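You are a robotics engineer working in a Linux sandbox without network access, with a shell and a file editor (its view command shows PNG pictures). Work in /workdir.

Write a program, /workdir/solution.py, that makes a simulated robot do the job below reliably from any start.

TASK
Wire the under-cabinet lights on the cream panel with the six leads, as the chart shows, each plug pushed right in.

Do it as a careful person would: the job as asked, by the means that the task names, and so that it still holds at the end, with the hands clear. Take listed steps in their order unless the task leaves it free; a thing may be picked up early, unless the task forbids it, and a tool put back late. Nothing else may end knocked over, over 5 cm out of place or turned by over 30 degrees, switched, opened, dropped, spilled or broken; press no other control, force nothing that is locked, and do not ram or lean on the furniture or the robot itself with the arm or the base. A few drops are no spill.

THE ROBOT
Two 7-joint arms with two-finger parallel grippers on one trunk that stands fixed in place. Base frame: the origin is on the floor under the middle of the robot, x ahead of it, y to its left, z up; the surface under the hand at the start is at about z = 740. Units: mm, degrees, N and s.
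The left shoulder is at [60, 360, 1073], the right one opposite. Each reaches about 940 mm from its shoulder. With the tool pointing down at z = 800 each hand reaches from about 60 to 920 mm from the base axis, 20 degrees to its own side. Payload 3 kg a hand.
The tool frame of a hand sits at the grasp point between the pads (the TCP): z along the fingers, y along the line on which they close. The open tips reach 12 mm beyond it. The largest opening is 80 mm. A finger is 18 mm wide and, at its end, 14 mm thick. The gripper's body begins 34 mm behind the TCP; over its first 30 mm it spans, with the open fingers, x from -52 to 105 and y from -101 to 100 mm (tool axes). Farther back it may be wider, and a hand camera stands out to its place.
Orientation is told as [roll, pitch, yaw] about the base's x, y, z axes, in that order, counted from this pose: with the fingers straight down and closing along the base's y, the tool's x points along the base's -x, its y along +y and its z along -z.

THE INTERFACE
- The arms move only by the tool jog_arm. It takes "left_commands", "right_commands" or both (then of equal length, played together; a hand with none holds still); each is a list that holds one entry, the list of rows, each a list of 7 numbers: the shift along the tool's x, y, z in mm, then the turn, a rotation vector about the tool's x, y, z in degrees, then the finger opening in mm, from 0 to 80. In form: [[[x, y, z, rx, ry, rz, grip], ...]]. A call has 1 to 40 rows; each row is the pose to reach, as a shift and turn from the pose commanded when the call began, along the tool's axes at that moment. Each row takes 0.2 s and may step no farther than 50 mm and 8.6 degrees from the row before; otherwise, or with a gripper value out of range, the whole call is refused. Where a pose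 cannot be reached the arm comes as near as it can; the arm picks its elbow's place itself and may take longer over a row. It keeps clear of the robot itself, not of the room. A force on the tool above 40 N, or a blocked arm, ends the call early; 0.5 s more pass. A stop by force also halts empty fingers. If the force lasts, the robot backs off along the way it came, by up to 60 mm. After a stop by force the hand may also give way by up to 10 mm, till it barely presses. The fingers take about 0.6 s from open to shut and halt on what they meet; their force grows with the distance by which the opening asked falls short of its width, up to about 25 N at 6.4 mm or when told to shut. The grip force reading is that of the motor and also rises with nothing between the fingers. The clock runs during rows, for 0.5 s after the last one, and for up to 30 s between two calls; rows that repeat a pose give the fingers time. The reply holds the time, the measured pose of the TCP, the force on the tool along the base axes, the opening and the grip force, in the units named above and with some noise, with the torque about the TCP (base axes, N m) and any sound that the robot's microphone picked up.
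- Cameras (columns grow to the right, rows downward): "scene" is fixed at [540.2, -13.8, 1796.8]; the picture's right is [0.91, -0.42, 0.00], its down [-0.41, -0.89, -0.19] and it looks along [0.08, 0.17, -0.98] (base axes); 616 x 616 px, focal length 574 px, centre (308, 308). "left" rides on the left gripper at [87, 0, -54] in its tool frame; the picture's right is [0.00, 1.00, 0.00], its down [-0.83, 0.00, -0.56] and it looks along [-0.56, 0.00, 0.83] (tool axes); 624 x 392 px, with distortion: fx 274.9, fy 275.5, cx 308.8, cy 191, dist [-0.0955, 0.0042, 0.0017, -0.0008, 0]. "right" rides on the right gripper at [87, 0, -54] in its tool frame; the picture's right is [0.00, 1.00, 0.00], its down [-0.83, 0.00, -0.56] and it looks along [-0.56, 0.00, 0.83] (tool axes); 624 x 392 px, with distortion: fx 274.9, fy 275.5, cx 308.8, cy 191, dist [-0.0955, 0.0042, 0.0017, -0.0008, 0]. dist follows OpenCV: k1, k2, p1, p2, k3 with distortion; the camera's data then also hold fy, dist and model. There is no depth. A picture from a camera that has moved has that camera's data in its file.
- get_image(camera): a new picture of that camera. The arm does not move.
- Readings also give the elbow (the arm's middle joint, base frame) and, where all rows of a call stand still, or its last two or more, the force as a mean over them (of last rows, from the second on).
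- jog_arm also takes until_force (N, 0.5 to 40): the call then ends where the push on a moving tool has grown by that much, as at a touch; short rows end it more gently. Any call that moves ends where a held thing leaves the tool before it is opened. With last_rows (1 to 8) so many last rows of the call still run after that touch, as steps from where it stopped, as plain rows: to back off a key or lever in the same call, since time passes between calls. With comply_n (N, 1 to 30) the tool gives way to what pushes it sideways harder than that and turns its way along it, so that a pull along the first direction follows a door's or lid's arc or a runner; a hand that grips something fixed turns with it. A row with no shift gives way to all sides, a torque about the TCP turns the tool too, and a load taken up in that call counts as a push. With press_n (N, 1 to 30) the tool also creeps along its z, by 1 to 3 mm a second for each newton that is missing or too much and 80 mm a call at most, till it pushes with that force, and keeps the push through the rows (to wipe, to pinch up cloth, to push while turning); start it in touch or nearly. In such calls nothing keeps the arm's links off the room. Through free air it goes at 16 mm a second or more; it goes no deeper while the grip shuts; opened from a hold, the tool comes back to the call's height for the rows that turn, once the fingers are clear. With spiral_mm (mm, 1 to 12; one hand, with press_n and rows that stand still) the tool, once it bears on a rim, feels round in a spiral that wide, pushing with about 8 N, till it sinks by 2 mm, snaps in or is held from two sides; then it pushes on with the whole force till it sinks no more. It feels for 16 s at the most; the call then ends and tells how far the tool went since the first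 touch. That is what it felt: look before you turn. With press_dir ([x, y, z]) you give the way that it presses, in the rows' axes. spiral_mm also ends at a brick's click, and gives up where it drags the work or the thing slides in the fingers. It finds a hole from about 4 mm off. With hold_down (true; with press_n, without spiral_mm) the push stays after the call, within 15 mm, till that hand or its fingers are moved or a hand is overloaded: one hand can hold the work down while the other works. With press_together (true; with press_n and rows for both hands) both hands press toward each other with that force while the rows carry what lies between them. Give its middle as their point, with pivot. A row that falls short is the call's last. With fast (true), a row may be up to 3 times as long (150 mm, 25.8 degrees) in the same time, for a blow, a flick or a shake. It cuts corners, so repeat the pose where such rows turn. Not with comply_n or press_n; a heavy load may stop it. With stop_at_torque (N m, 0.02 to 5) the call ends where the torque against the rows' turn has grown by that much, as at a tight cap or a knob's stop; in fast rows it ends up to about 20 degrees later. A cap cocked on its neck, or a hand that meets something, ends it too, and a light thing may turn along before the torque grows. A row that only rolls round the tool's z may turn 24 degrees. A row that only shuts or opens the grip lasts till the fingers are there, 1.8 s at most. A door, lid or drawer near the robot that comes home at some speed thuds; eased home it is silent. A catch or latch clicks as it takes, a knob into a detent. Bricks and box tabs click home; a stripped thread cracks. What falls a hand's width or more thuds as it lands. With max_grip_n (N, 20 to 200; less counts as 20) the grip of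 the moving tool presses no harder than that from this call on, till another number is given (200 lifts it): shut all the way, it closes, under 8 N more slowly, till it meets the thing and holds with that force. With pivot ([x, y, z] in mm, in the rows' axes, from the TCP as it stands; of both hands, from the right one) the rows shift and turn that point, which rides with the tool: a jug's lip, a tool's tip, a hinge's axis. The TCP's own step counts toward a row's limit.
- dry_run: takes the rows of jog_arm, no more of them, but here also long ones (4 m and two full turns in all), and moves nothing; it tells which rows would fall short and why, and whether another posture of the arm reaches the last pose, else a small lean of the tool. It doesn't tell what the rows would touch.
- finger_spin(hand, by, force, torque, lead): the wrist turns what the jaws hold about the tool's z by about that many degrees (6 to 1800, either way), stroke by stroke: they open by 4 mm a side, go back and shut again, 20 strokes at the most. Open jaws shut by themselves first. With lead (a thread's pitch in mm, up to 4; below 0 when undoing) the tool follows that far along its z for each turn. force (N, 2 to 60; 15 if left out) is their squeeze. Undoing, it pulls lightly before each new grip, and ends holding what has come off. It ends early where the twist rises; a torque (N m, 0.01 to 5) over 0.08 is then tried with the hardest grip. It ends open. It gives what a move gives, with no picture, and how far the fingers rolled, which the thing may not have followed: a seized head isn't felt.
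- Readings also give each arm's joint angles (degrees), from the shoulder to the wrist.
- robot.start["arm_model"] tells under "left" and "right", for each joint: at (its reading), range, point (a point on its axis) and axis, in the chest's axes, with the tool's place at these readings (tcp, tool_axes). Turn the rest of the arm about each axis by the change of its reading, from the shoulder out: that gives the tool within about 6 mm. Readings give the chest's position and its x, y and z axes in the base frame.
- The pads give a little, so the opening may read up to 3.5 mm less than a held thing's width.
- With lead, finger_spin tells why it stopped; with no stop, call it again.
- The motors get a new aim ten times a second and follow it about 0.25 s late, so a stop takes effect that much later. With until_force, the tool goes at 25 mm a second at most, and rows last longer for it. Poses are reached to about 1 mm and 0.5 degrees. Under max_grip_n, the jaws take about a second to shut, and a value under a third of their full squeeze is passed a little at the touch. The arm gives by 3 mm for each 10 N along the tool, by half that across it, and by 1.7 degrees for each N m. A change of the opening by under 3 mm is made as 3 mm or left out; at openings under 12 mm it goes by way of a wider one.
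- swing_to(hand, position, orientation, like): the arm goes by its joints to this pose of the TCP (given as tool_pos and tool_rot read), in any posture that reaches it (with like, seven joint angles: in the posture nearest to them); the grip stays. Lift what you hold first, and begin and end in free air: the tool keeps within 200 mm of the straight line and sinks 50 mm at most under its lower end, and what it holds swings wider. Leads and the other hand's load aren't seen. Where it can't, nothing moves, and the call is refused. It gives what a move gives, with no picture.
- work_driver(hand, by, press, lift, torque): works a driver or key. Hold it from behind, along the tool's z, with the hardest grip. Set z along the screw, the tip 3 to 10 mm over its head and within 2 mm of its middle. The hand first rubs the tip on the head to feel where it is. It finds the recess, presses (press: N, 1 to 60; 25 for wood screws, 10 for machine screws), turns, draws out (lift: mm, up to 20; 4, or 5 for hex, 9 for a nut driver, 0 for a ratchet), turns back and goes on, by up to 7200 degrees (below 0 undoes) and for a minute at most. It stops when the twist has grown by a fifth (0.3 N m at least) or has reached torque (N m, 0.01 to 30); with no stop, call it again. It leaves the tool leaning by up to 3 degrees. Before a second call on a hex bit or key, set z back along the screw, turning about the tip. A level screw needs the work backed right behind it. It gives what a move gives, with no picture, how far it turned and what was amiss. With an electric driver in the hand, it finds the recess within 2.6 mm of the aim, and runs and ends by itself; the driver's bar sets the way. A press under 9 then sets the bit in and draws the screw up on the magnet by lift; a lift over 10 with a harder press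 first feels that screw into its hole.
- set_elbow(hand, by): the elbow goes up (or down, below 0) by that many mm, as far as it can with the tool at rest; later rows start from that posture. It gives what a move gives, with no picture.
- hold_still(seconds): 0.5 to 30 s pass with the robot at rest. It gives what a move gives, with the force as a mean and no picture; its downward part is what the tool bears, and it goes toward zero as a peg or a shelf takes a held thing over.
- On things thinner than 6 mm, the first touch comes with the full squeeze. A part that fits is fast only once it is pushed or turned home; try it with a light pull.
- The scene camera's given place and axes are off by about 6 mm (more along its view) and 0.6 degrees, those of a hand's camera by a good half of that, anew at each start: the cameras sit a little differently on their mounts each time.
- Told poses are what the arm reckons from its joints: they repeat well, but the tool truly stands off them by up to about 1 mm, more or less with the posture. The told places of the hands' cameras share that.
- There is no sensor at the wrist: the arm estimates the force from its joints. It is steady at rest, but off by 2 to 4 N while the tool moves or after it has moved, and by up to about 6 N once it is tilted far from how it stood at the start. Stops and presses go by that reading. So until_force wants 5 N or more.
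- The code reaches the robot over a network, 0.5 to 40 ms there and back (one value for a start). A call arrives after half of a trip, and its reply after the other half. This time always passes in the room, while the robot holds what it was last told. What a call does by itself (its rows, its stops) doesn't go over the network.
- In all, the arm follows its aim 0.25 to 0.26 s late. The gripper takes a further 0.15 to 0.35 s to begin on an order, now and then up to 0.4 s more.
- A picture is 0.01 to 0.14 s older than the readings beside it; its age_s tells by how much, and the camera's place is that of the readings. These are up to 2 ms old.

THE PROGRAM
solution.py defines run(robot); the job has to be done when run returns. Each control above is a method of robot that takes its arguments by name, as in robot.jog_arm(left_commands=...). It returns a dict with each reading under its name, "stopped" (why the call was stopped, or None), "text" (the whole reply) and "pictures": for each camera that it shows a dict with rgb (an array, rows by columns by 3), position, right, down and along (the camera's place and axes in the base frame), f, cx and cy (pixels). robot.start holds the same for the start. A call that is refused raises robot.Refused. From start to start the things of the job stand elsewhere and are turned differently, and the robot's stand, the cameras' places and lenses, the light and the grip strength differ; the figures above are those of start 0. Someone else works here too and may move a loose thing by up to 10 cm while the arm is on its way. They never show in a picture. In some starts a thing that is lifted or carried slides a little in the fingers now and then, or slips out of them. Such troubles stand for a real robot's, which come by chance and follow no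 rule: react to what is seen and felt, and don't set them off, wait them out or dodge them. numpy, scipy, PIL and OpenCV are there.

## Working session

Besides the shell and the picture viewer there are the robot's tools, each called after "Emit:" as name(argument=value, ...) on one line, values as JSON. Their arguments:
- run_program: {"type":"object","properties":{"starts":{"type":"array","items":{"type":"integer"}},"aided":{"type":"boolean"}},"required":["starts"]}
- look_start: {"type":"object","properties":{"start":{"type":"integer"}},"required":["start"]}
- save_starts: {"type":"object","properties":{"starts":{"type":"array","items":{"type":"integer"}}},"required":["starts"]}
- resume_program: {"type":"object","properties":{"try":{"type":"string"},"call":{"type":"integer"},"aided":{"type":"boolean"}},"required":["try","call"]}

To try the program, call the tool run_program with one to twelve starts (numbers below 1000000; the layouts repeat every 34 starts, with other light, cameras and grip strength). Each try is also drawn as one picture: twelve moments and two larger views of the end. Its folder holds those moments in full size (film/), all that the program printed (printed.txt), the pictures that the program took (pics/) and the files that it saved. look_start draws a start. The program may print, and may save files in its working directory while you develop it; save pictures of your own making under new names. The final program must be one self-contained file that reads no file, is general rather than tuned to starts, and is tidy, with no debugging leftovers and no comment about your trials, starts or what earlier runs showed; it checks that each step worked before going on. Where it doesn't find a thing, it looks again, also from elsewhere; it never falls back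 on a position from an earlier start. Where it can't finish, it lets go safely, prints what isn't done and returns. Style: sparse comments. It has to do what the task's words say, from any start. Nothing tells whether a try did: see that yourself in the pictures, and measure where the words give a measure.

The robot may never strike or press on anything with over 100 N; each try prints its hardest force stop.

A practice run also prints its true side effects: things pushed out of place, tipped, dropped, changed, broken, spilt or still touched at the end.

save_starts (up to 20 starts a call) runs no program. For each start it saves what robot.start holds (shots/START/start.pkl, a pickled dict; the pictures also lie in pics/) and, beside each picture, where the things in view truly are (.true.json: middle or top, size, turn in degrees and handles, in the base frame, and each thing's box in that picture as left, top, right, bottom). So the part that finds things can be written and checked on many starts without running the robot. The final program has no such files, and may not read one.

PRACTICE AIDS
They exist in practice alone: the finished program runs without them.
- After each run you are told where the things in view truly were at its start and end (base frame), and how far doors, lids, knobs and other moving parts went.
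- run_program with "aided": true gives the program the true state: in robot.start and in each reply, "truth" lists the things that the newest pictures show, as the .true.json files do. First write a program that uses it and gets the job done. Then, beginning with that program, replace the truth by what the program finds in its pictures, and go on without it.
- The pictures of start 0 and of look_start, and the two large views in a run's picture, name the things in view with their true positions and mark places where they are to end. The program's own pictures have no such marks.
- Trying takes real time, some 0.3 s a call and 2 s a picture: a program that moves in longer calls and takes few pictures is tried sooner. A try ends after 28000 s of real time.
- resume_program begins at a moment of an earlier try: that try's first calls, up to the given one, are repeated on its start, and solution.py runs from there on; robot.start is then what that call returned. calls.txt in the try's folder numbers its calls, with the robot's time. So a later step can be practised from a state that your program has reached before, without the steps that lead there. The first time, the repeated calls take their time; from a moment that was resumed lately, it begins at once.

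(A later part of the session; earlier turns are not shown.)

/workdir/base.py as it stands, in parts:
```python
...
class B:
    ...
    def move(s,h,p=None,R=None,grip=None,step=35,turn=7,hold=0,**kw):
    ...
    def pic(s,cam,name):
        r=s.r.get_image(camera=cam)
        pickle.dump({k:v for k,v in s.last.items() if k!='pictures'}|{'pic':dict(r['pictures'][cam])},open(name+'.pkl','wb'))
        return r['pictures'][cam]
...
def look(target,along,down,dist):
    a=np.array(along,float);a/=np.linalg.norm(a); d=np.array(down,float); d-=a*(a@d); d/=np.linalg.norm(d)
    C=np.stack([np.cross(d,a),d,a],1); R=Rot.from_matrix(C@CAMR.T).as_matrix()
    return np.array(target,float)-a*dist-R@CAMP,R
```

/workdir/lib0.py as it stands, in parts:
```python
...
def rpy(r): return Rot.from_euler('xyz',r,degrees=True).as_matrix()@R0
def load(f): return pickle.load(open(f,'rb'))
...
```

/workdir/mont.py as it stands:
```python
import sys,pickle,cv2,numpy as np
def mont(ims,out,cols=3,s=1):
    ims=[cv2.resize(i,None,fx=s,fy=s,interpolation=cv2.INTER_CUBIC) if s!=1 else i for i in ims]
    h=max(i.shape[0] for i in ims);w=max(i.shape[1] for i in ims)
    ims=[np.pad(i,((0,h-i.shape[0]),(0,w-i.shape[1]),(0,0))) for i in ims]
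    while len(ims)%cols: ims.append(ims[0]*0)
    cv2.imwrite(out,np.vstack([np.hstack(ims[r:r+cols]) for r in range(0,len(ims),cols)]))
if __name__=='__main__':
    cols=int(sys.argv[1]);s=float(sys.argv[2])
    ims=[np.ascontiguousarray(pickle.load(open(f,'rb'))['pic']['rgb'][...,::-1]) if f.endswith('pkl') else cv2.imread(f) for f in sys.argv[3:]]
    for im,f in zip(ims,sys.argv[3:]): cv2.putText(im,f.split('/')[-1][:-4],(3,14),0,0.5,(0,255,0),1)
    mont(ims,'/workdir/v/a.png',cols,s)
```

View /workdir/v/a.png

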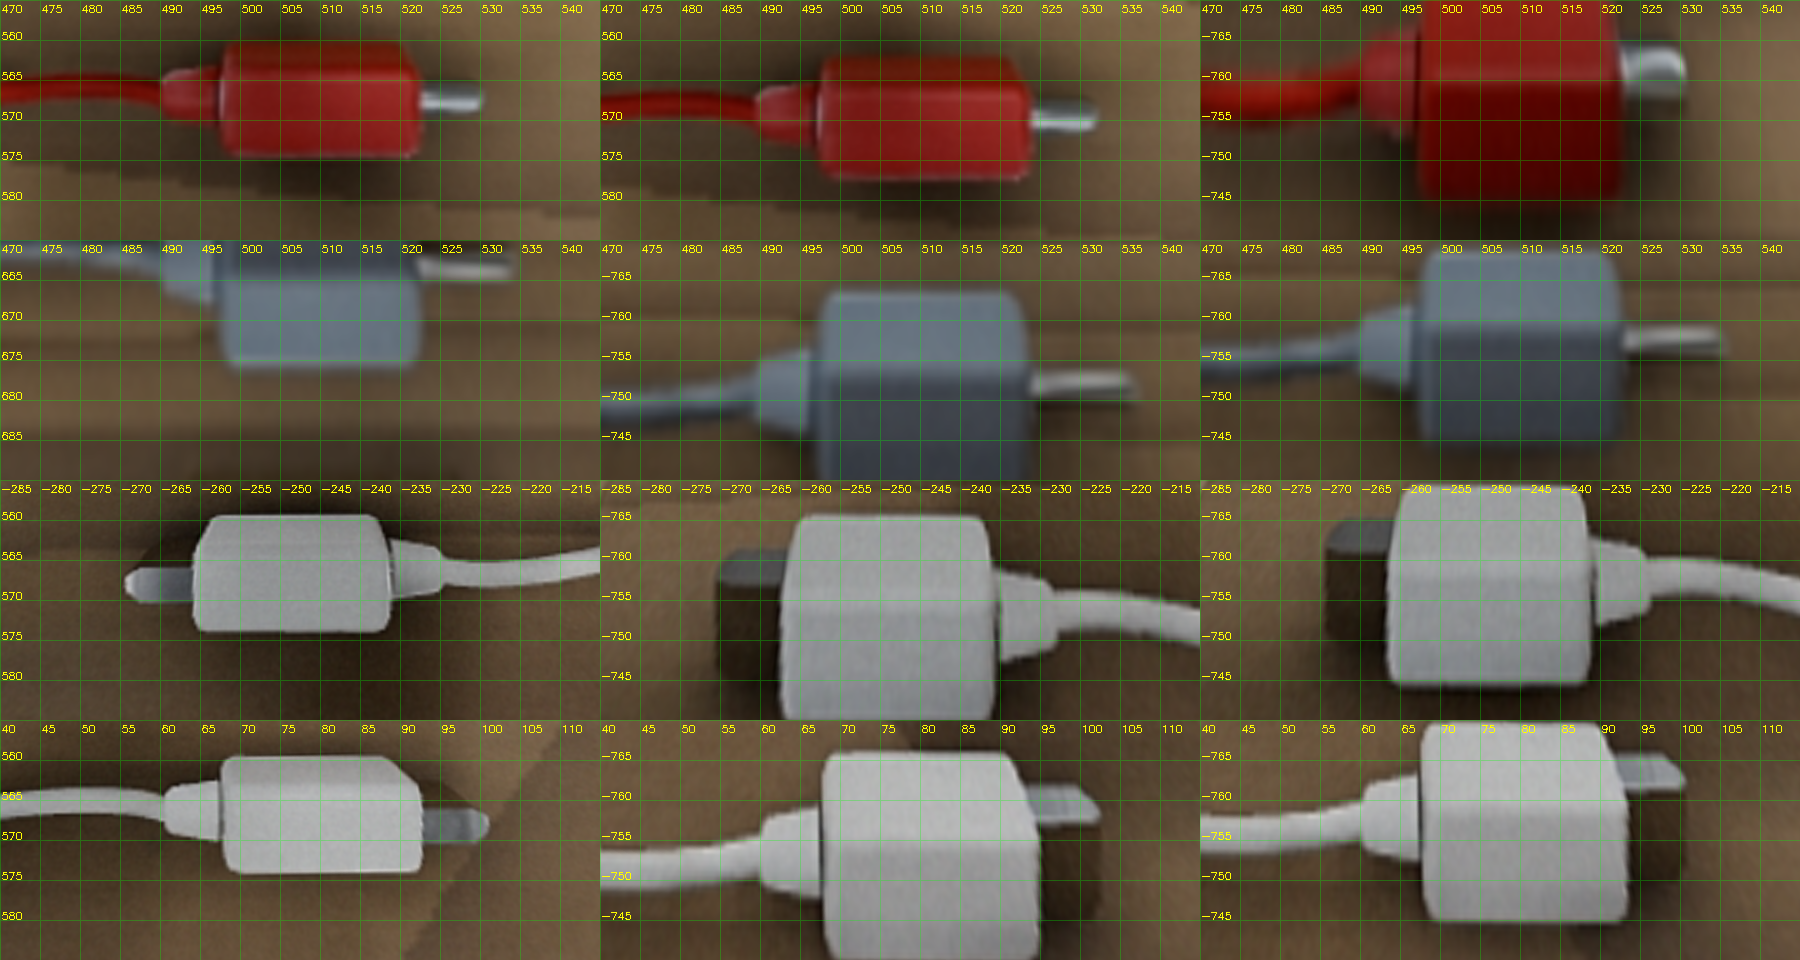

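View /workdir/v/b.png

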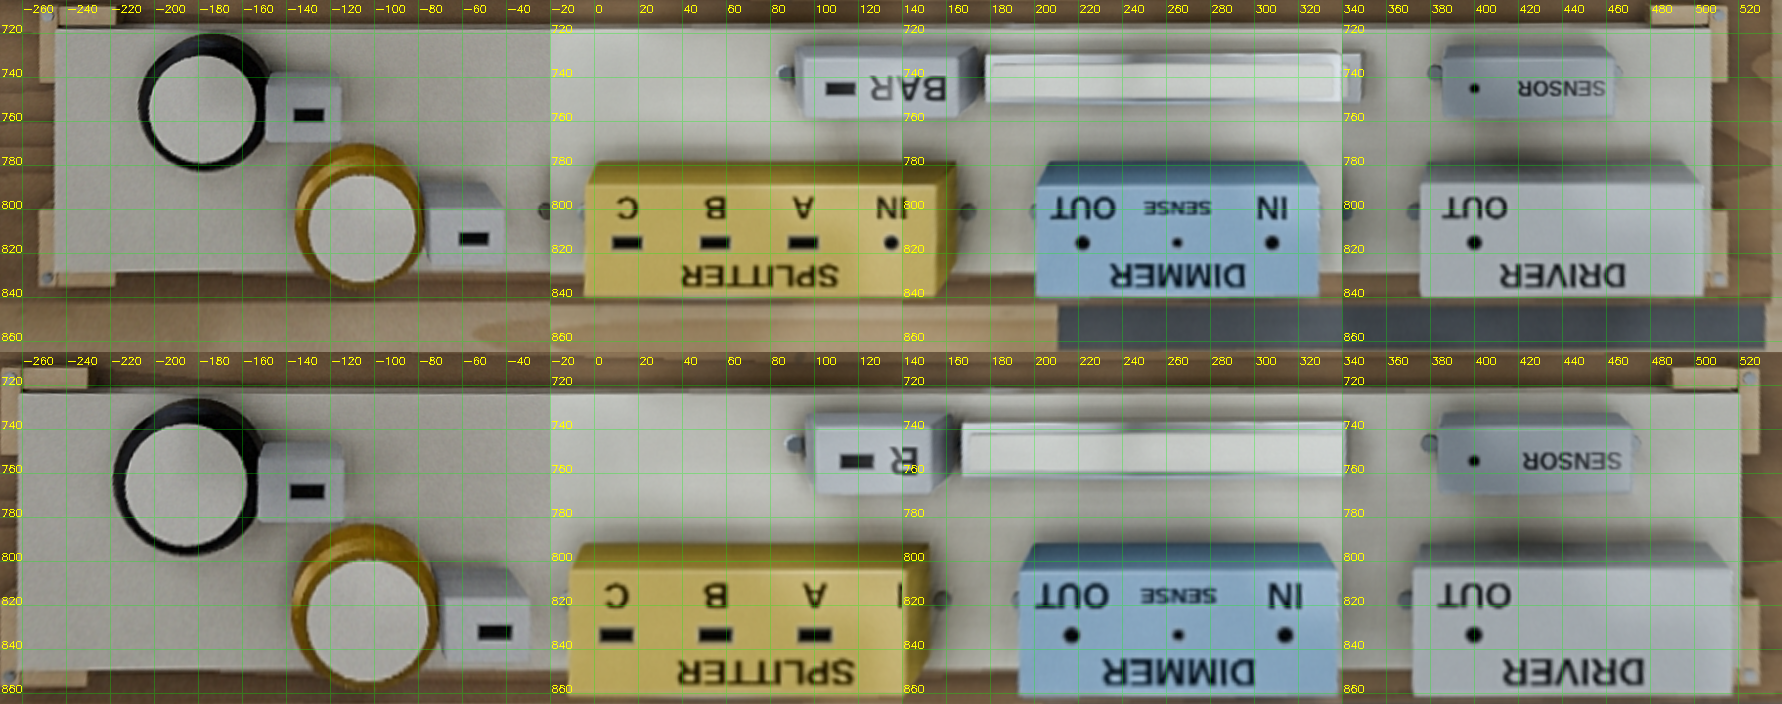

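```bash
cd /workdir; cat > kin.py <<'E'
from lib0 import *
from scipy.optimize import least_squares
class Arm:
    def __init__(s,start,h):
        m=start['arm_model'][h]; s.at=np.array(m['at']); s.rng=np.array(m['range']); c=np.array(start['chest position'])
        s.pt=np.array(m['point'])+c; s.ax=np.array(m['axis']); s.ax/=np.linalg.norm(s.ax,axis=1)[:,None]; s.tcp=np.array(m['tcp'])+c; s.R=np.array(m['tool_axes']).T
    def fk(s,q):
        Rs=Rot.from_rotvec(s.ax*(q-s.at)[:,None],degrees=True).as_matrix()
        R=np.eye(3);t=np.zeros(3);P=[];A=[]
        for i in range(7):
            P.append(R@s.pt[i]+t);A.append(R@s.ax[i])
            t=t+R@(s.pt[i]-Rs[i]@s.pt[i]);R=R@Rs[i]
        return R@s.tcp+t,R@s.R,np.array(P),np.array(A)
    def ik(s,p,R,q,it=80):
        q=np.array(q,float)
        for _ in range(it):
            t,Q,P,A=s.fk(q)
            e=np.r_[p-t,200*Rot.from_matrix(R@Q.T).as_rotvec()]
            if np.linalg.norm(e)<0.05: break
            J=np.r_[np.cross(A,t-P).T,200*A.T]
            dq=np.degrees(J.T@np.linalg.solve(J@J.T+(np.linalg.norm(e)*2+1)*np.eye(6),e))
            q=np.clip(q+dq/max(1,abs(dq).max()/20),s.rng[:,0]+1,s.rng[:,1]-1)
        return q,np.linalg.norm(e)
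def grasp_R(nose,up,theta):
    n=np.array(nose,float);u=np.array(up,float);c,sn=np.cos(np.radians(theta)),np.sin(np.radians(theta))
    z=c*n-sn*u;x=sn*n+c*u
    return np.stack([x,np.cross(z,x),z],1)
if __name__=='__main__':
    st=load('shots/0/start.pkl'); rng=np.random.default_rng(0)
    def show(h,name,p,R):
        a=Arm(st,h); sol=[]
        q0,e0=a.ik(np.array(p,float),R,a.at,200)
        for k in range(60):
            q,e=a.ik(np.array(p,float),R,rng.uniform(a.rng[:,0],a.rng[:,1]))
            if e<.5:
                P=a.fk(q)[2]; m=np.minimum(q-a.rng[:,0],a.rng[:,1]-q).min()
                if P[3,2]>950 and abs(q[0])<90 and q[1]>-30 and abs(q[2])<100: sol.append((m,q,P[3]))
        sol.sort(key=lambda v:-v[0])
        print(h,name,'near',q0.round(),round(e0,1),'| best',len(sol),*( (round(sol[0][0]),sol[0][1].round(),sol[0][2].round()) if sol else ()))
    for h in('left','right'):
        for nm,p,n in [('w+',[622,70,763],1),('w-',[622,-240,763],-1),('r+',[622,500,763],1),('r-',[622,190,763],-1)]:
            show(h,nm,p,grasp_R([0,n,0],[0,0,1],38))
        for nm,p in [('A',[815,95]),('C',[815,15]),('brass',[813,-55]),('black',[757,-130]),('bar',[745,112])]:
            for l in(1,-1): show(h,nm+str(l),[p[0],p[1]+9*l,798],grasp_R([0,0,-1],[0,l,0],38))
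        for nm,p in [('drv',[815,400]),('sin',[815,135]),('sen',[745,400])]:
            show(h,nm,[p[0]-9,p[1],798],grasp_R([0,0,-1],[-1,0,0],38))
E
python3 kin.py
cat >> base.py <<'E'
def grasp_R(nose,up,theta):
    n=np.array(nose,float);u=np.array(up,float);c,sn=np.cos(np.radians(theta)),np.sin(np.radians(theta))
    z=c*n-sn*u;x=sn*n+c*u
    return np.stack([x,np.cross(z,x),z],1)
E
cat > ex3.py <<'E'
def run(robot):
    b=B(robot)
    b.move('right',[600,-420,900],rpy([0,0,0]),grip=14)
    for pitch in (0,20,40,50,56,62,-20,-30,-38,-45,-52):
        R=rpy([0,0,90])@Rot.from_euler('y',pitch,degrees=True).as_matrix()
        R=rpy([0,0,0])@Rot.from_euler('y',pitch,degrees=True).as_matrix()
        b.move('right',[620,-420,820],R,hold=1)
        pts=np.array([[9,12],[-9,12],[-52,-45],[97,-47],[108,-67]]); h=pts[:,0]*R[2,0]+pts[:,1]*R[2,2]
        b.move('right',[620,-420,740-h.min()+8],R,hold=2)
        r=b.move('right',[620,-420,735],R,step=1.5,until_force=5)
        print('PITCH',pitch,R[2].round(2),'expected',(740-h).round(1),'got',r['right_tool_pos'],r['right_contact_force'],r['right_torque'])
        b.move('right',[620,-420,820],R)
E
cat base.py ex3.py > solution.py
```

```text
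left w+ near [ 25.  65.  22.  70. -55.  95. -29.] 0.0 | best 19 36 [ 51.  63. -18.  72. -23.  82. -41.] [ 281.  130. 1144.]
left w- near [28. 71. 26. 66. 53. 23. 75.] 0.0 | best 12 31 [39. 68.  7. 65. 74. 32. 69.] [ 304.  147. 1114.]
left r+ near [ -4.  41.   2. 112. -74.  56. -32.] 0.0 | best 17 58 [ -1.  41.  -2. 112. -72.  54. -33.] [ 330.  366. 1256.]
left r- near [-11.  43.  18. 113.  65.  45.  37.] 0.0 | best 10 57 [ -4.  42.  11. 112.  70.  49.  35.] [ 332.  364. 1254.]
left A1 near [ -1.  68.  24.  60.  21.  50. -96.] 0.0 | best 18 32 [  2.  67.  18.  60.  28.  51. -99.] [ 381.  323. 1122.]
left A-1 near [ 38.  82. -32.  32.  -0.  85. 117.] 54.0 | best 0
left C1 near [  7.  75.  24.  48.  17.  51. -89.] 0.0 | best 16 25 [ 15.  74.   6.  46.  38.  55. -95.] [ 373.  267. 1084.]
left C-1 near [ 42.  82. -31.  31.   1.  84. 118.] 84.4 | best 0
left brass1 near [  7.  80.  37.  46.   0.  48. -79.] 8.6 | best 0
left brass-1 near [ 46.  81. -30.  31.   1.  83. 118.] 112.4 | best 0
left black1 near [ 18.  77.  26.  46.  14.  44. -78.] 0.0 | best 16 24 [ 29.  75.   3.  44.  41.  49. -86.] [ 345.  200. 1073.]
left black-1 near [ 54.  78. -31.  39.   4.  83. 118.] 120.6 | best 0
left bar1 near [  -5.   54.   23.   87.   31.   39. -106.] 0.0 | best 17 48 [   6.   51.    9.   86.   46.   45. -113.] [ 355.  314. 1206.]
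left bar-1 near [ 45.  75. -35.  48.   1.  80. 118.] 0.0 | best 5 11 [ 54.  87. -65.  47.  33.  84. 108.] [ 306.  146. 1054.]
left drv near [ -7.  51.   5. 101.   6. -10. -11.] 0.0 | best 20 42 [ 21.  55. -21.  89.  93.   9. -76.] [ 354.  281. 1190.]
left sin near [ 33.  57. -20.  92.  -6.  -2.  34.] 0.0 | best 13 35 [ 47.  64. -31.  86.  56.   5. -15.] [ 305.  159. 1150.]
left sen near [-11.  44.  10. 117.   9. -19. -16.] 0.0 | best 26 46 [ 39.  53. -40. 104. 117.  19. -90.] [ 320.  220. 1211.]
right w+ near [15. 53. 21. 95. 75. 31. 48.] 0.0 | best 10 47 [ 40.  52. -11.  94.  95.  48.  46.] [ 298. -180. 1205.]
right w- near [ 27.  47.  -3. 100. -48.  69. -33.] 0.0 | best 17 50 [ 42.  49. -19. 101. -35.  63. -39.] [ 295. -187. 1220.]
right r+ near [ 41.  90.  41.  35.  -0.  20. 117.] 139.9 | best 0
right r- near [ 63.  84. -30.  33.  -0.  99. -44.] 107.4 | best 0
right A1 near [ 43.  90. -30.  13.   2.  90. 118.] 130.9 | best 0
right A-1 near [ 10.  80.  36.  45.  -0.  45. -76.] 25.2 | best 0
right C1 near [ 40.  88. -31.  19.   2.  90. 118.] 98.5 | best 0
right C-1 near [  7.  83.  36.  38.   2.  54. -82.] 0.0 | best 15 19 [ 19.  80.   2.  35.  41.  58. -91.] [ 367. -251. 1048.]
right brass1 near [ 38.  85. -31.  24.   0.  87. 118.] 64.9 | best 0
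right brass-1 near [ -4.  74.  35.  57.   5.  48. -87.] 0.0 | best 11 30 [  14.   69.    2.   55.   44.   55. -101.] [ 373. -277. 1112.]
right black1 near [ 41.  75. -32.  46.  -3.  80. 118.] 0.0 | best 5 10 [ 51.  85. -59.  45.  26.  83. 109.] [ 317. -159. 1059.]
right black-1 near [-16.  59.  35.  86.  13.  38. -97.] 0.0 | best 18 46 [   0.   53.   14.   84.   39.   44. -110.] [ 361. -337. 1197.]
right bar1 near [ 49.  85. -31.  23.   4.  90. 118.] 103.5 | best 0
right bar-1 near [  8.  75.  39.  59.  -1.  38. -74.] 0.0 | best 12 31 [ 25.  68.   8.  57.  40.  43. -90.] [ 348. -212. 1115.]
right drv near [ 58.  83. -28.  37.  -0.  32.  61.] 180.7 | best 0
right sin near [ 48.  80. -28.  45.  -0.  29.  50.] 12.0 | best 0
right sen near [ 63.  82. -30.  38.  -0.  35.  65.] 139.1 | best 0
```

Emit:
run_program(starts=[0])

```text
start 0: the program crashed; ended at 56 s after 40 calls; force stops 0; side effects: none; picture: runs/006_start0/film.png
truly, at the start (base frame, mm): red supply lead middle [570.0, 345.0, 749.0]; red supply plug middle [570.0, 511.0, 754.0], turned -75.0 degrees; red supply plug middle [570.0, 179.0, 754.0], turned -52.0 degrees; red supply lead middle [622.0, 345.0, 749.0]; red supply plug middle [622.0, 511.0, 754.0], turned -75.0 degrees; red supply plug middle [622.0, 179.0, 754.0], turned -53.0 degrees; grey sensor lead middle [674.0, 345.0, 749.0]; grey sensor plug middle [674.0, 513.0, 754.0], turned -79.0 degrees; grey sensor plug middle [674.0, 177.0, 754.0], turned -57.0 degrees; white lamp lead middle [570.0, -85.0, 749.0]; white lamp plug middle [570.0, 80.0, 754.0], turned -71.0 degrees; white lamp plug middle [570.0, -250.0, 754.0], turned -59.0 degrees; white lamp lead middle [622.0, -85.0, 749.0]; white lamp plug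 middle [622.0, 80.0, 754.0], turned -71.0 degrees; white lamp plug middle [622.0, -250.0, 754.0], turned -59.0 degrees; white lamp lead middle [674.0, -85.0, 749.0]
truly, at the end (base frame, mm): red supply lead middle [570.0, 345.0, 749.0]; red supply plug middle [570.0, 511.0, 754.0], turned -75.0 degrees; red supply plug middle [570.0, 179.0, 754.0], turned -52.0 degrees; red supply lead middle [622.0, 345.0, 749.0]; red supply plug middle [622.0, 511.0, 754.0], turned -75.0 degrees; red supply plug middle [622.0, 179.0, 754.0], turned -53.0 degrees; grey sensor lead middle [674.0, 345.0, 749.0]; grey sensor plug middle [674.0, 513.0, 754.0], turned -79.0 degrees; grey sensor plug middle [674.0, 177.0, 754.0], turned -57.0 degrees; white lamp lead middle [570.0, -85.0, 749.0]; white lamp plug middle [570.0, 80.0, 754.0], turned -71.0 degrees; white lamp plug middle [570.0, -250.0, 754.0], turned -59.0 degrees; white lamp lead middle [622.0, -85.0, 749.0]; white lamp plug middle [622.0, 80.0, 754.0], turned -71.0 degrees; white lamp plug middle [622.0, -250.0, 754.0], turned -59.0 degrees; white lamp lead middle [674.0, -85.0, 749.0]
30.   0.] got [ 620.  -420.1  763.3] [  0.3 -30.2  -0.3] F [-1.2, 1.1, 1.2] open 13.8 0.0 t 46.6 None [] real 0.8
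right -> [ 620. -420.  735.] [  0. -30.   0.] got [ 619.6 -420.2  755.4] [  0.4 -30.2  -0.2] F [-0.6, -0.2, 1.8] open 13.8 0.1 t 48.9 stopped in row 8 (right hand): the force on the tool changed by as much as was asked; the commanded pose now lies on the row's line, as far along as the tool got [] real 1.0
PITCH -30 [-0.5   0.   -0.87] expected [754.9 745.9 675.  747.8 736. ] got [619.6, -420.2, 755.4] [-0.6, -0.2, 1.8] [0.01, 0.04, 0.29]
right -> [ 620. -420.  820.] [  0. -30.   0.] got [ 619.9 -419.5  819.7] [ -0.1 -30.    0.1] F [-0.7, 0.3, 1.0] open 13.8 0.1 t 49.9 None [] real 0.5
right -> [ 620. -420.  820.] [  0. -38.   0.] got [ 620.4 -419.5  820.3] [ -0.2 -37.9   0. ] F [-1.5, -0.1, 1.0] open 13.8 0.1 t 51.1 None [] real 0.5
right -> [ 620.   -420.    770.68] [  0. -38.   0.] got [ 620.7 -420.1  789.2] [ -0.2 -37.9   0. ] F [0.2, 0.0, 1.4] open 13.8 0.2 t 52.0 None [] real 0.6
right -> [ 620. -420.  735.] [  0. -38.   0.] got [ 620.7 -420.3  785.6] [  0.1 -37.5  -0.2] F [-0.3, -0.8, 1.2] open 13.8 0.0 t 53.5 None [] real 0.8
PITCH -38 [-0.62  0.   -0.79] expected [755.  743.9 672.5 762.7 753.7] got [620.7, -420.3, 785.6] [-0.3, -0.8, 1.2] [-0.07, 0.25, 0.08]
right -> [ 620. -420.  820.] [  0. -38.   0.] got [ 619.8 -420.6  819.7] [ -0.2 -37.9   0.5] F [-0.4, 1.7, 1.7] open 13.8 0.0 t 54.2 None [] real 0.4
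right -> [ 620. -420.  820.] [  0. -45.   0.] got [ 620.3 -420.4  821. ] [  0.2 -39.7  -0.2] F [-1.3, 1.1, 1.7] open 13.8 0.1 t 55.2 None [] real 0.5
right -> [ 620.   -420.    783.36] [  0. -45.   0.] got [ 621.5 -420.4  819.8] [  0.2 -39.7  -0.2] F [-1.3, 1.3, 1.3] open 13.8 0.1 t 55.9 None [] real 0.4
Traceback (most recent call last):
  File "solution.py", line 47, in run
    r=b.move('right',[620,-420,735],R,step=1.5,until_force=5)
  File "solution.py", line 21, in move
    s.last=s.r.jog_arm(**{h+'_commands':[rows]},**kw)
           ~~~~~~~~~~~^^^^^^^^^^^^^^^^^^^^^^^^^^^^^^^
Refused: the rows must be a list of 1 to 40 entries
```

```bash
cd /workdir; grep PITCH runs/006_start0/printed.txt; grep -B2 PITCH runs/006_start0/printed.txt | cut -c1-260 | head -40
```

```text
PITCH 0 [ 0.  0. -1.] expected [752. 752. 695. 693. 673.] got [619.6, -420.4, 752.4] [0.4, 1.1, -1.1] [-0.13, 0.24, 0.04]
PITCH 20 [ 0.34  0.   -0.94] expected [748.2 754.4 715.5 662.7 640.1] got [620.3, -420.4, 754.7] [0.3, 1.2, -1.1] [-0.3, 0.05, 0.08]
PITCH 40 [ 0.64  0.   -0.77] expected [743.4 755.  739.  641.6 619.3] got [619.6, -420.8, 755.3] [-0.5, 2.1, -2.0] [-0.09, 0.27, 0.05]
PITCH 50 [ 0.77  0.   -0.64] expected [740.8 754.6 750.9 635.5 614.2] got [620.5, -420.3, 754.8] [1.3, 1.7, -2.2] [-0.21, 0.27, 0.16]
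PITCH 56 [ 0.83  0.   -0.56] expected [739.2 754.2 757.9 633.3 613. ] got [620.5, -420.1, 757.9] [0.7, 1.9, -2.8] [-0.01, 0.41, 0.09]
PITCH 62 [ 0.88  0.   -0.47] expected [737.7 753.6 764.8 632.3 613.2] got [621.4, -420.4, 765.1] [1.1, 1.6, -3.5] [-0.05, 0.31, 0.08]
PITCH -20 [-0.34  0.   -0.94] expected [754.4 748.2 679.9 729.  714. ] got [620.0, -420.2, 754.9] [0.3, 0.0, 1.8] [-0.15, 0.01, -0.08]
PITCH -30 [-0.5   0.   -0.87] expected [754.9 745.9 675.  747.8 736. ] got [619.6, -420.2, 755.4] [-0.6, -0.2, 1.8] [0.01, 0.04, 0.29]
PITCH -38 [-0.62  0.   -0.79] expected [755.  743.9 672.5 762.7 753.7] got [620.7, -420.3, 785.6] [-0.3, -0.8, 1.2] [-0.07, 0.25, 0.08]
right -> [ 620. -420.  760.] [0. 0. 0.] got [ 619.5 -420.   760.1] [0.2 0.2 0.1] F [-0.9, 0.7, -0.6] open 13.8 0.0 t 5.8 None [] real 0.7
right -> [ 620. -420.  735.] [0. 0. 0.] got [ 619.6 -420.4  752.4] [0.1 0.2 0.1] F [0.4, 1.1, -1.1] open 13.8 0.1 t 8.0 stopped in row 8 (right hand): the force on the tool changed by as much as was asked; the commanded pose now lies on the row's line, as far 
PITCH 0 [ 0.  0. -1.] expected [752. 752. 695. 693. 673.] got [619.6, -420.4, 752.4] [0.4, 1.1, -1.1] [-0.13, 0.24, 0.04]
--
right -> [ 620.   -420.    762.35] [ 0. 20.  0.] got [ 619.8 -420.1  762.1] [ 0.1 20.   0.1] F [0.2, 0.7, -1.0] open 13.8 0.0 t 11.6 None [] real 0.6
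right -> [ 620. -420.  735.] [ 0. 20.  0.] got [ 620.3 -420.4  754.7] [ 0.1 20.  -0.4] F [0.3, 1.2, -1.1] open 13.8 0.1 t 13.8 stopped in row 8 (right hand): the force on the tool changed by as much as was asked; the commanded pose now lies on the row's line, 
PITCH 20 [ 0.34  0.   -0.94] expected [748.2 754.4 715.5 662.7 640.1] got [620.3, -420.4, 754.7] [0.3, 1.2, -1.1] [-0.3, 0.05, 0.08]
--
right -> [ 620.   -420.    762.98] [ 0. 40.  0.] got [ 619.6 -420.6  762.5] [ 0.  40.1 -0.3] F [0.1, 1.9, -2.9] open 13.8 0.1 t 17.3 None [] real 0.6
right -> [ 620. -420.  735.] [ 0. 40.  0.] got [ 619.6 -420.8  755.3] [ 0.  40.1 -0.3] F [-0.5, 2.1, -2.0] open 13.8 0.0 t 19.4 stopped in row 8 (right hand): the force on the tool changed by as much as was asked; the commanded pose now lies on the row's line,
PITCH 40 [ 0.64  0.   -0.77] expected [743.4 755.  739.  641.6 619.3] got [619.6, -420.8, 755.3] [-0.5, 2.1, -2.0] [-0.09, 0.27, 0.05]
--
right -> [ 620.   -420.    762.61] [ 0. 50.  0.] got [ 620.2 -419.7  762.7] [-0.2 50.1  0.1] F [0.5, 1.0, -2.8] open 13.8 0.1 t 22.9 None [] real 0.6
right -> [ 620. -420.  735.] [ 0. 50.  0.] got [ 620.5 -420.3  754.8] [-0.2 50.1  0.1] F [1.3, 1.7, -2.2] open 13.8 0.1 t 25.0 stopped in row 8 (right hand): the force on the tool changed by as much as was asked; the commanded pose now lies on the row's line, 
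PITCH 50 [ 0.77  0.   -0.64] expected [740.8 754.6 750.9 635.5 614.2] got [620.5, -420.3, 754.8] [1.3, 1.7, -2.2] [-0.21, 0.27, 0.16]
--
right -> [ 620.   -420.    765.95] [ 0. 56.  0.] got [ 619.4 -420.6  766.6] [-0.  56.   0.2] F [0.8, 1.6, -3.1] open 13.8 0.1 t 28.2 None [] real 0.6
right -> [ 620. -420.  735.] [ 0. 56.  0.] got [ 620.5 -420.1  757.9] [-0.  55.9  0.2] F [0.7, 1.9, -2.8] open 13.8 0.1 t 30.3 stopped in row 8 (right hand): the force on the tool changed by as much as was asked; the commanded pose now lies on the row's line, 
PITCH 56 [ 0.83  0.   -0.56] expected [739.2 754.2 757.9 633.3 613. ] got [620.5, -420.1, 757.9] [0.7, 1.9, -2.8] [-0.01, 0.41, 0.09]
--
right -> [ 620.   -420.    772.79] [ 0. 62.  0.] got [ 619.9 -420.2  772.7] [ 0.2 62.1 -0.1] F [0.6, 1.3, -3.4] open 13.8 0.1 t 33.5 None [] real 0.6
right -> [ 620. -420.  735.] [ 0. 62.  0.] got [ 621.4 -420.4  765.1] [ 0.1 62.  -0.2] F [1.1, 1.6, -3.5] open 13.8 0.0 t 35.7 stopped in row 8 (right hand): the force on the tool changed by as much as was asked; the commanded pose now lies on the row's line, 
PITCH 62 [ 0.88  0.   -0.47] expected [737.7 753.6 764.8 632.3 613.2] got [621.4, -420.4, 765.1] [1.1, 1.6, -3.5] [-0.05, 0.31, 0.08]
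--
right -> [ 620.   -420.    762.35] [  0. -20.   0.] got [ 620.2 -420.3  762.1] [  0.  -20.4   0.1] F [0.5, -0.4, 1.1] open 13.8 0.1 t 41.1 None [] real 0.8
right -> [ 620. -420.  735.] [  0. -20.   0.] got [ 620.  -420.2  754.9] [  0.  -20.3   0. ] F [0.3, 0.0, 1.8] open 13.8 0.0 t 43.2 stopped in row 8 (right hand): the force on the tool changed by as much as was asked; the commanded pose now lies on the row's l
PITCH -20 [-0.34  0.   -0.94] expected [754.4 748.2 679.9 729.  714. ] got [620.0, -420.2, 754.9] [0.3, 0.0, 1.8] [-0.15, 0.01, -0.08]
--
right -> [ 620.   -420.    762.89] [  0. -30.   0.] got [ 620.  -420.1  763.3] [  0.3 -30.2  -0.3] F [-1.2, 1.1, 1.2] open 13.8 0.0 t 46.6 None [] real 0.8
right -> [ 620. -420.  735.] [  0. -30.   0.] got [ 619.6 -420.2  755.4] [  0.4 -30.2  -0.2] F [-0.6, -0.2, 1.8] open 13.8 0.1 t 48.9 stopped in row 8 (right hand): the force on the tool changed by as much as was asked; the commanded pose now lies on the row's
PITCH -30 [-0.5   0.   -0.87] expected [754.9 745.9 675.  747.8 736. ] got [619.6, -420.2, 755.4] [-0.6, -0.2, 1.8] [0.01, 0.04, 0.29]
--
right -> [ 620.   -420.    770.68] [  0. -38.   0.] got [ 620.7 -420.1  789.2] [ -0.2 -37.9   0. ] F [0.2, 0.0, 1.4] open 13.8 0.2 t 52.0 None [] real 0.6
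right -> [ 620. -420.  735.] [  0. -38.   0.] got [ 620.7 -420.3  785.6] [  0.1 -37.5  -0.2] F [-0.3, -0.8, 1.2] open 13.8 0.0 t 53.5 None [] real 0.8
PITCH -38 [-0.62  0.   -0.79] expected [755.  743.9 672.5 762.7 753.7] got [620.7, -420.3, 785.6] [-0.3, -0.8, 1.2] [-0.07, 0.25, 0.08]
```

```bash
cd /workdir; cat > ex4.py <<'E'
def run(robot):
    b=B(robot)
    b.move('right',[500,-250,950],rpy([0,0,0]))
    Rg=grasp_R([0,1,0],[0,0,1],38); pg=np.array([674,70.5,764.5])
    b.move('left',[640,200,900],rpy([0,0,-90]),grip=30)
    b.move('left',pg+[0,0,60],Rg,hold=2)
    b.pic('left','a0')
    b.move('left',pg+[0,0,20],Rg,hold=2); b.pic('left','a1')
    b.move('left',pg,Rg,step=5,hold=2); b.move('left',pg,Rg,hold=1); b.pic('left','a2')
    b.move('left',pg,Rg,grip=0,hold=3); b.pic('left','a3')
    b.move('left',pg+[0,0,60],Rg,step=15); b.pic('left','a4'); b.pic('scene','s0')
    Ri=grasp_R([0,0,-1],[0,1,0],38)
    b.move('left',[720,40,880],Ri,step=15,turn=5); b.pic('left','a5'); b.pic('scene','s1')
    p=np.array([815,55+10.5,775+22.])
    b.move('left',p+[0,0,50],Ri,step=15,hold=2); b.pic('left','a6')
    b.move('left',p+[0,0,15],Ri,step=10,hold=2); b.move('left',p+[0,0,15],Ri,hold=2); b.pic('left','a7')
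    b.move('right',*look([815,55,795],[1,1,-0.5],[0,0,1],170)); b.pic('right','b0'); b.pic('scene','s2')
    for z in (11,9,7,5,3,1,-1,-3):
        r=b.move('left',p+[0,0,z],Ri,hold=3)
        if r['left_contact_force'][2]>15: break
    b.pic('right','b1'); b.pic('left','a8')
E
cat base.py ex4.py > solution.py
```

```text
(no output)
```

Emit:
run_program(starts=[0], aided=true)

```text
start 0: the program ran to its end; ended at 35 s after 33 calls; force stops 0; side effects: lights lead white5 a is still touched; picture: runs/007_start0/film.png
truly, at the start (base frame, mm): red supply lead middle [570.0, 345.0, 749.0]; red supply plug middle [570.0, 511.0, 754.0], turned -75.0 degrees; red supply plug middle [570.0, 179.0, 754.0], turned -52.0 degrees; red supply lead middle [622.0, 345.0, 749.0]; red supply plug middle [622.0, 511.0, 754.0], turned -75.0 degrees; red supply plug middle [622.0, 179.0, 754.0], turned -53.0 degrees; grey sensor lead middle [674.0, 345.0, 749.0]; grey sensor plug middle [674.0, 513.0, 754.0], turned -79.0 degrees; grey sensor plug middle [674.0, 177.0, 754.0], turned -57.0 degrees; white lamp lead middle [570.0, -85.0, 749.0]; white lamp plug middle [570.0, 80.0, 754.0], turned -71.0 degrees; white lamp plug middle [570.0, -250.0, 754.0], turned -59.0 degrees; white lamp lead middle [622.0, -85.0, 749.0]; white lamp plug middle [622.0, 80.0, 754.0], turned -71.0 degrees; white lamp plug middle [622.0, -250.0, 754.0], turned -59.0 degrees; white lamp lead middle [674.0, -85.0, 749.0]
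truly, at the end (base frame, mm): red supply lead middle [570.0, 345.0, 749.0]; red supply plug middle [570.0, 511.0, 754.0], turned -30.0 degrees; red supply plug middle [570.0, 179.0, 754.0], turned -64.0 degrees; red supply lead middle [622.0, 345.0, 749.0]; red supply plug middle [622.0, 511.0, 754.0], turned -29.0 degrees; red supply plug middle [622.0, 179.0, 754.0], turned -64.0 degrees; grey sensor lead middle [674.0, 345.0, 749.0]; grey sensor plug middle [674.0, 513.0, 754.0], turned -45.0 degrees; grey sensor plug middle [674.0, 177.0, 754.0], turned -68.0 degrees; white lamp lead middle [570.0, -85.0, 749.0]; white lamp plug middle [570.0, 80.0, 754.0], turned -31.0 degrees; white lamp plug middle [570.0, -250.0, 754.0], turned -76.0 degrees; white lamp lead middle [622.0, -85.0, 749.0]; white lamp plug middle [622.0, 80.0, 754.0], turned -31.0 degrees; white lamp plug middle [622.0, -250.0, 754.0], turned -76.0 degrees; white lamp lead middle [782.0, -52.0, 799.0]
.   70.5 824.5] [  0.  52. -90.] got [674.8  70.4 824.5] [  0.3  51.9 -89.5] F [1.5, 1.5, -0.4] open 29.8 0.1 t 7.8 None [] real 1.3
left -> [674.   70.5 784.5] [  0.  52. -90.] got [673.4  70.9 783.8] [ -0.3  52.  -90.4] F [0.0, 1.8, 0.2] open 29.8 0.1 t 9.2 None [] real 0.6
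left -> [674.   70.5 764.5] [  0.  52. -90.] got [673.5  70.9 764.7] [ -0.3  52.  -90.4] F [0.4, 1.1, -0.1] open 29.8 0.0 t 11.0 None [] real 1.3
left -> [674.   70.5 764.5] [  0.  52. -90.] got [674.7  70.5 764.8] [ -0.3  52.  -89.9] F [-0.3, 1.1, -0.2] open 29.8 0.1 t 11.9 None [] real 1.0
left -> [674.   70.5 764.5] [  0.  52. -90.] got [674.3  69.8 764.8] [  0.4  52.1 -89.9] F [-0.3, 2.0, 0.1] open 11.4 24.9 t 13.2 None [] real 1.7
left -> [674.   70.5 824.5] [  0.  52. -90.] got [673.2  71.2 823.8] [  0.4  52.1 -89.4] F [0.0, 0.9, -1.8] open 11.4 24.5 t 14.6 None [] real 2.3
left -> [720.  40. 880.] [  0. -38. -90.] got [720.7  40.1 880.3] [ -0.5 -38.1 -89.8] F [-1.3, -1.5, -0.6] open 11.4 24.6 t 19.0 None [] real 8.0
left -> [815.   65.5 847. ] [  0. -38. -90.] got [814.7  65.2 847.3] [  0.6 -37.9 -90.4] F [0.0, -1.8, -0.8] open 11.4 25.0 t 21.4 None [] real 4.9
left -> [815.   65.5 812. ] [  0. -38. -90.] got [814.9  65.2 812.5] [ -0.2 -38.1 -90. ] F [-0.7, -1.7, 0.9] open 11.4 25.0 t 23.1 None [] real 2.7
left -> [815.   65.5 812. ] [  0. -38. -90.] got [815.2  66.  811.3] [ -0.2 -38.1 -89.9] F [-0.6, -2.3, 0.3] open 11.4 25.1 t 24.3 None [] real 1.4
right -> [773.85  13.85 859.69] [ -0.   -36.32  45.  ] got [774.   14.  860.2] [  0.1 -36.3  45. ] F [-1.4, -0.7, 3.2] open 80.0 0.1 t 27.2 None [] real 4.1
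left -> [815.   65.5 808. ] [  0. -38. -90.] got [815.1  66.2 808.9] [ -0.  -37.8 -89.6] F [-0.5, -2.4, 2.6] open 11.4 25.2 t 28.6 None [] real 2.0
left -> [815.   65.5 806. ] [  0. -38. -90.] got [815.2  66.  807.3] [  0.3 -38.1 -90.3] F [-1.2, -1.5, 5.7] open 11.4 25.1 t 30.0 None [] real 2.1
left -> [815.   65.5 804. ] [  0. -38. -90.] got [815.3  66.1 806.4] [ -0.4 -38.1 -89.9] F [-2.0, -1.8, 10.1] open 11.4 24.7 t 31.3 None [] real 1.8
left -> [815.   65.5 802. ] [  0. -38. -90.] got [815.2  65.9 803.2] [  0.4 -38.  -90.4] F [-3.1, 0.1, 10.4] open 11.4 25.5 t 32.6 None [] real 2.4
left -> [815.   65.5 800. ] [  0. -38. -90.] got [815.3  65.8 801. ] [ -0.1 -38.1 -89.5] F [-4.6, 1.1, 13.7] open 11.4 25.7 t 34.0 None [] real 2.3
left -> [815.   65.5 798. ] [  0. -38. -90.] got [815.5  65.8 800.9] [  0.1 -38.3 -90.2] F [-7.5, 1.4, 18.5] open 11.4 24.8 t 35.3 None [] real 1.8
```

```bash
cd /workdir; python3 mont.py 3 1 runs/007_start0/{a0,a1,a2,a3,a4,a5,a6,a7,a8,b0,b1}.pkl; cp v/a.png v/b.png; python3 mont.py 3 1 runs/007_start0/s{0,1,2}.pkl
```

```text
(no output)
```

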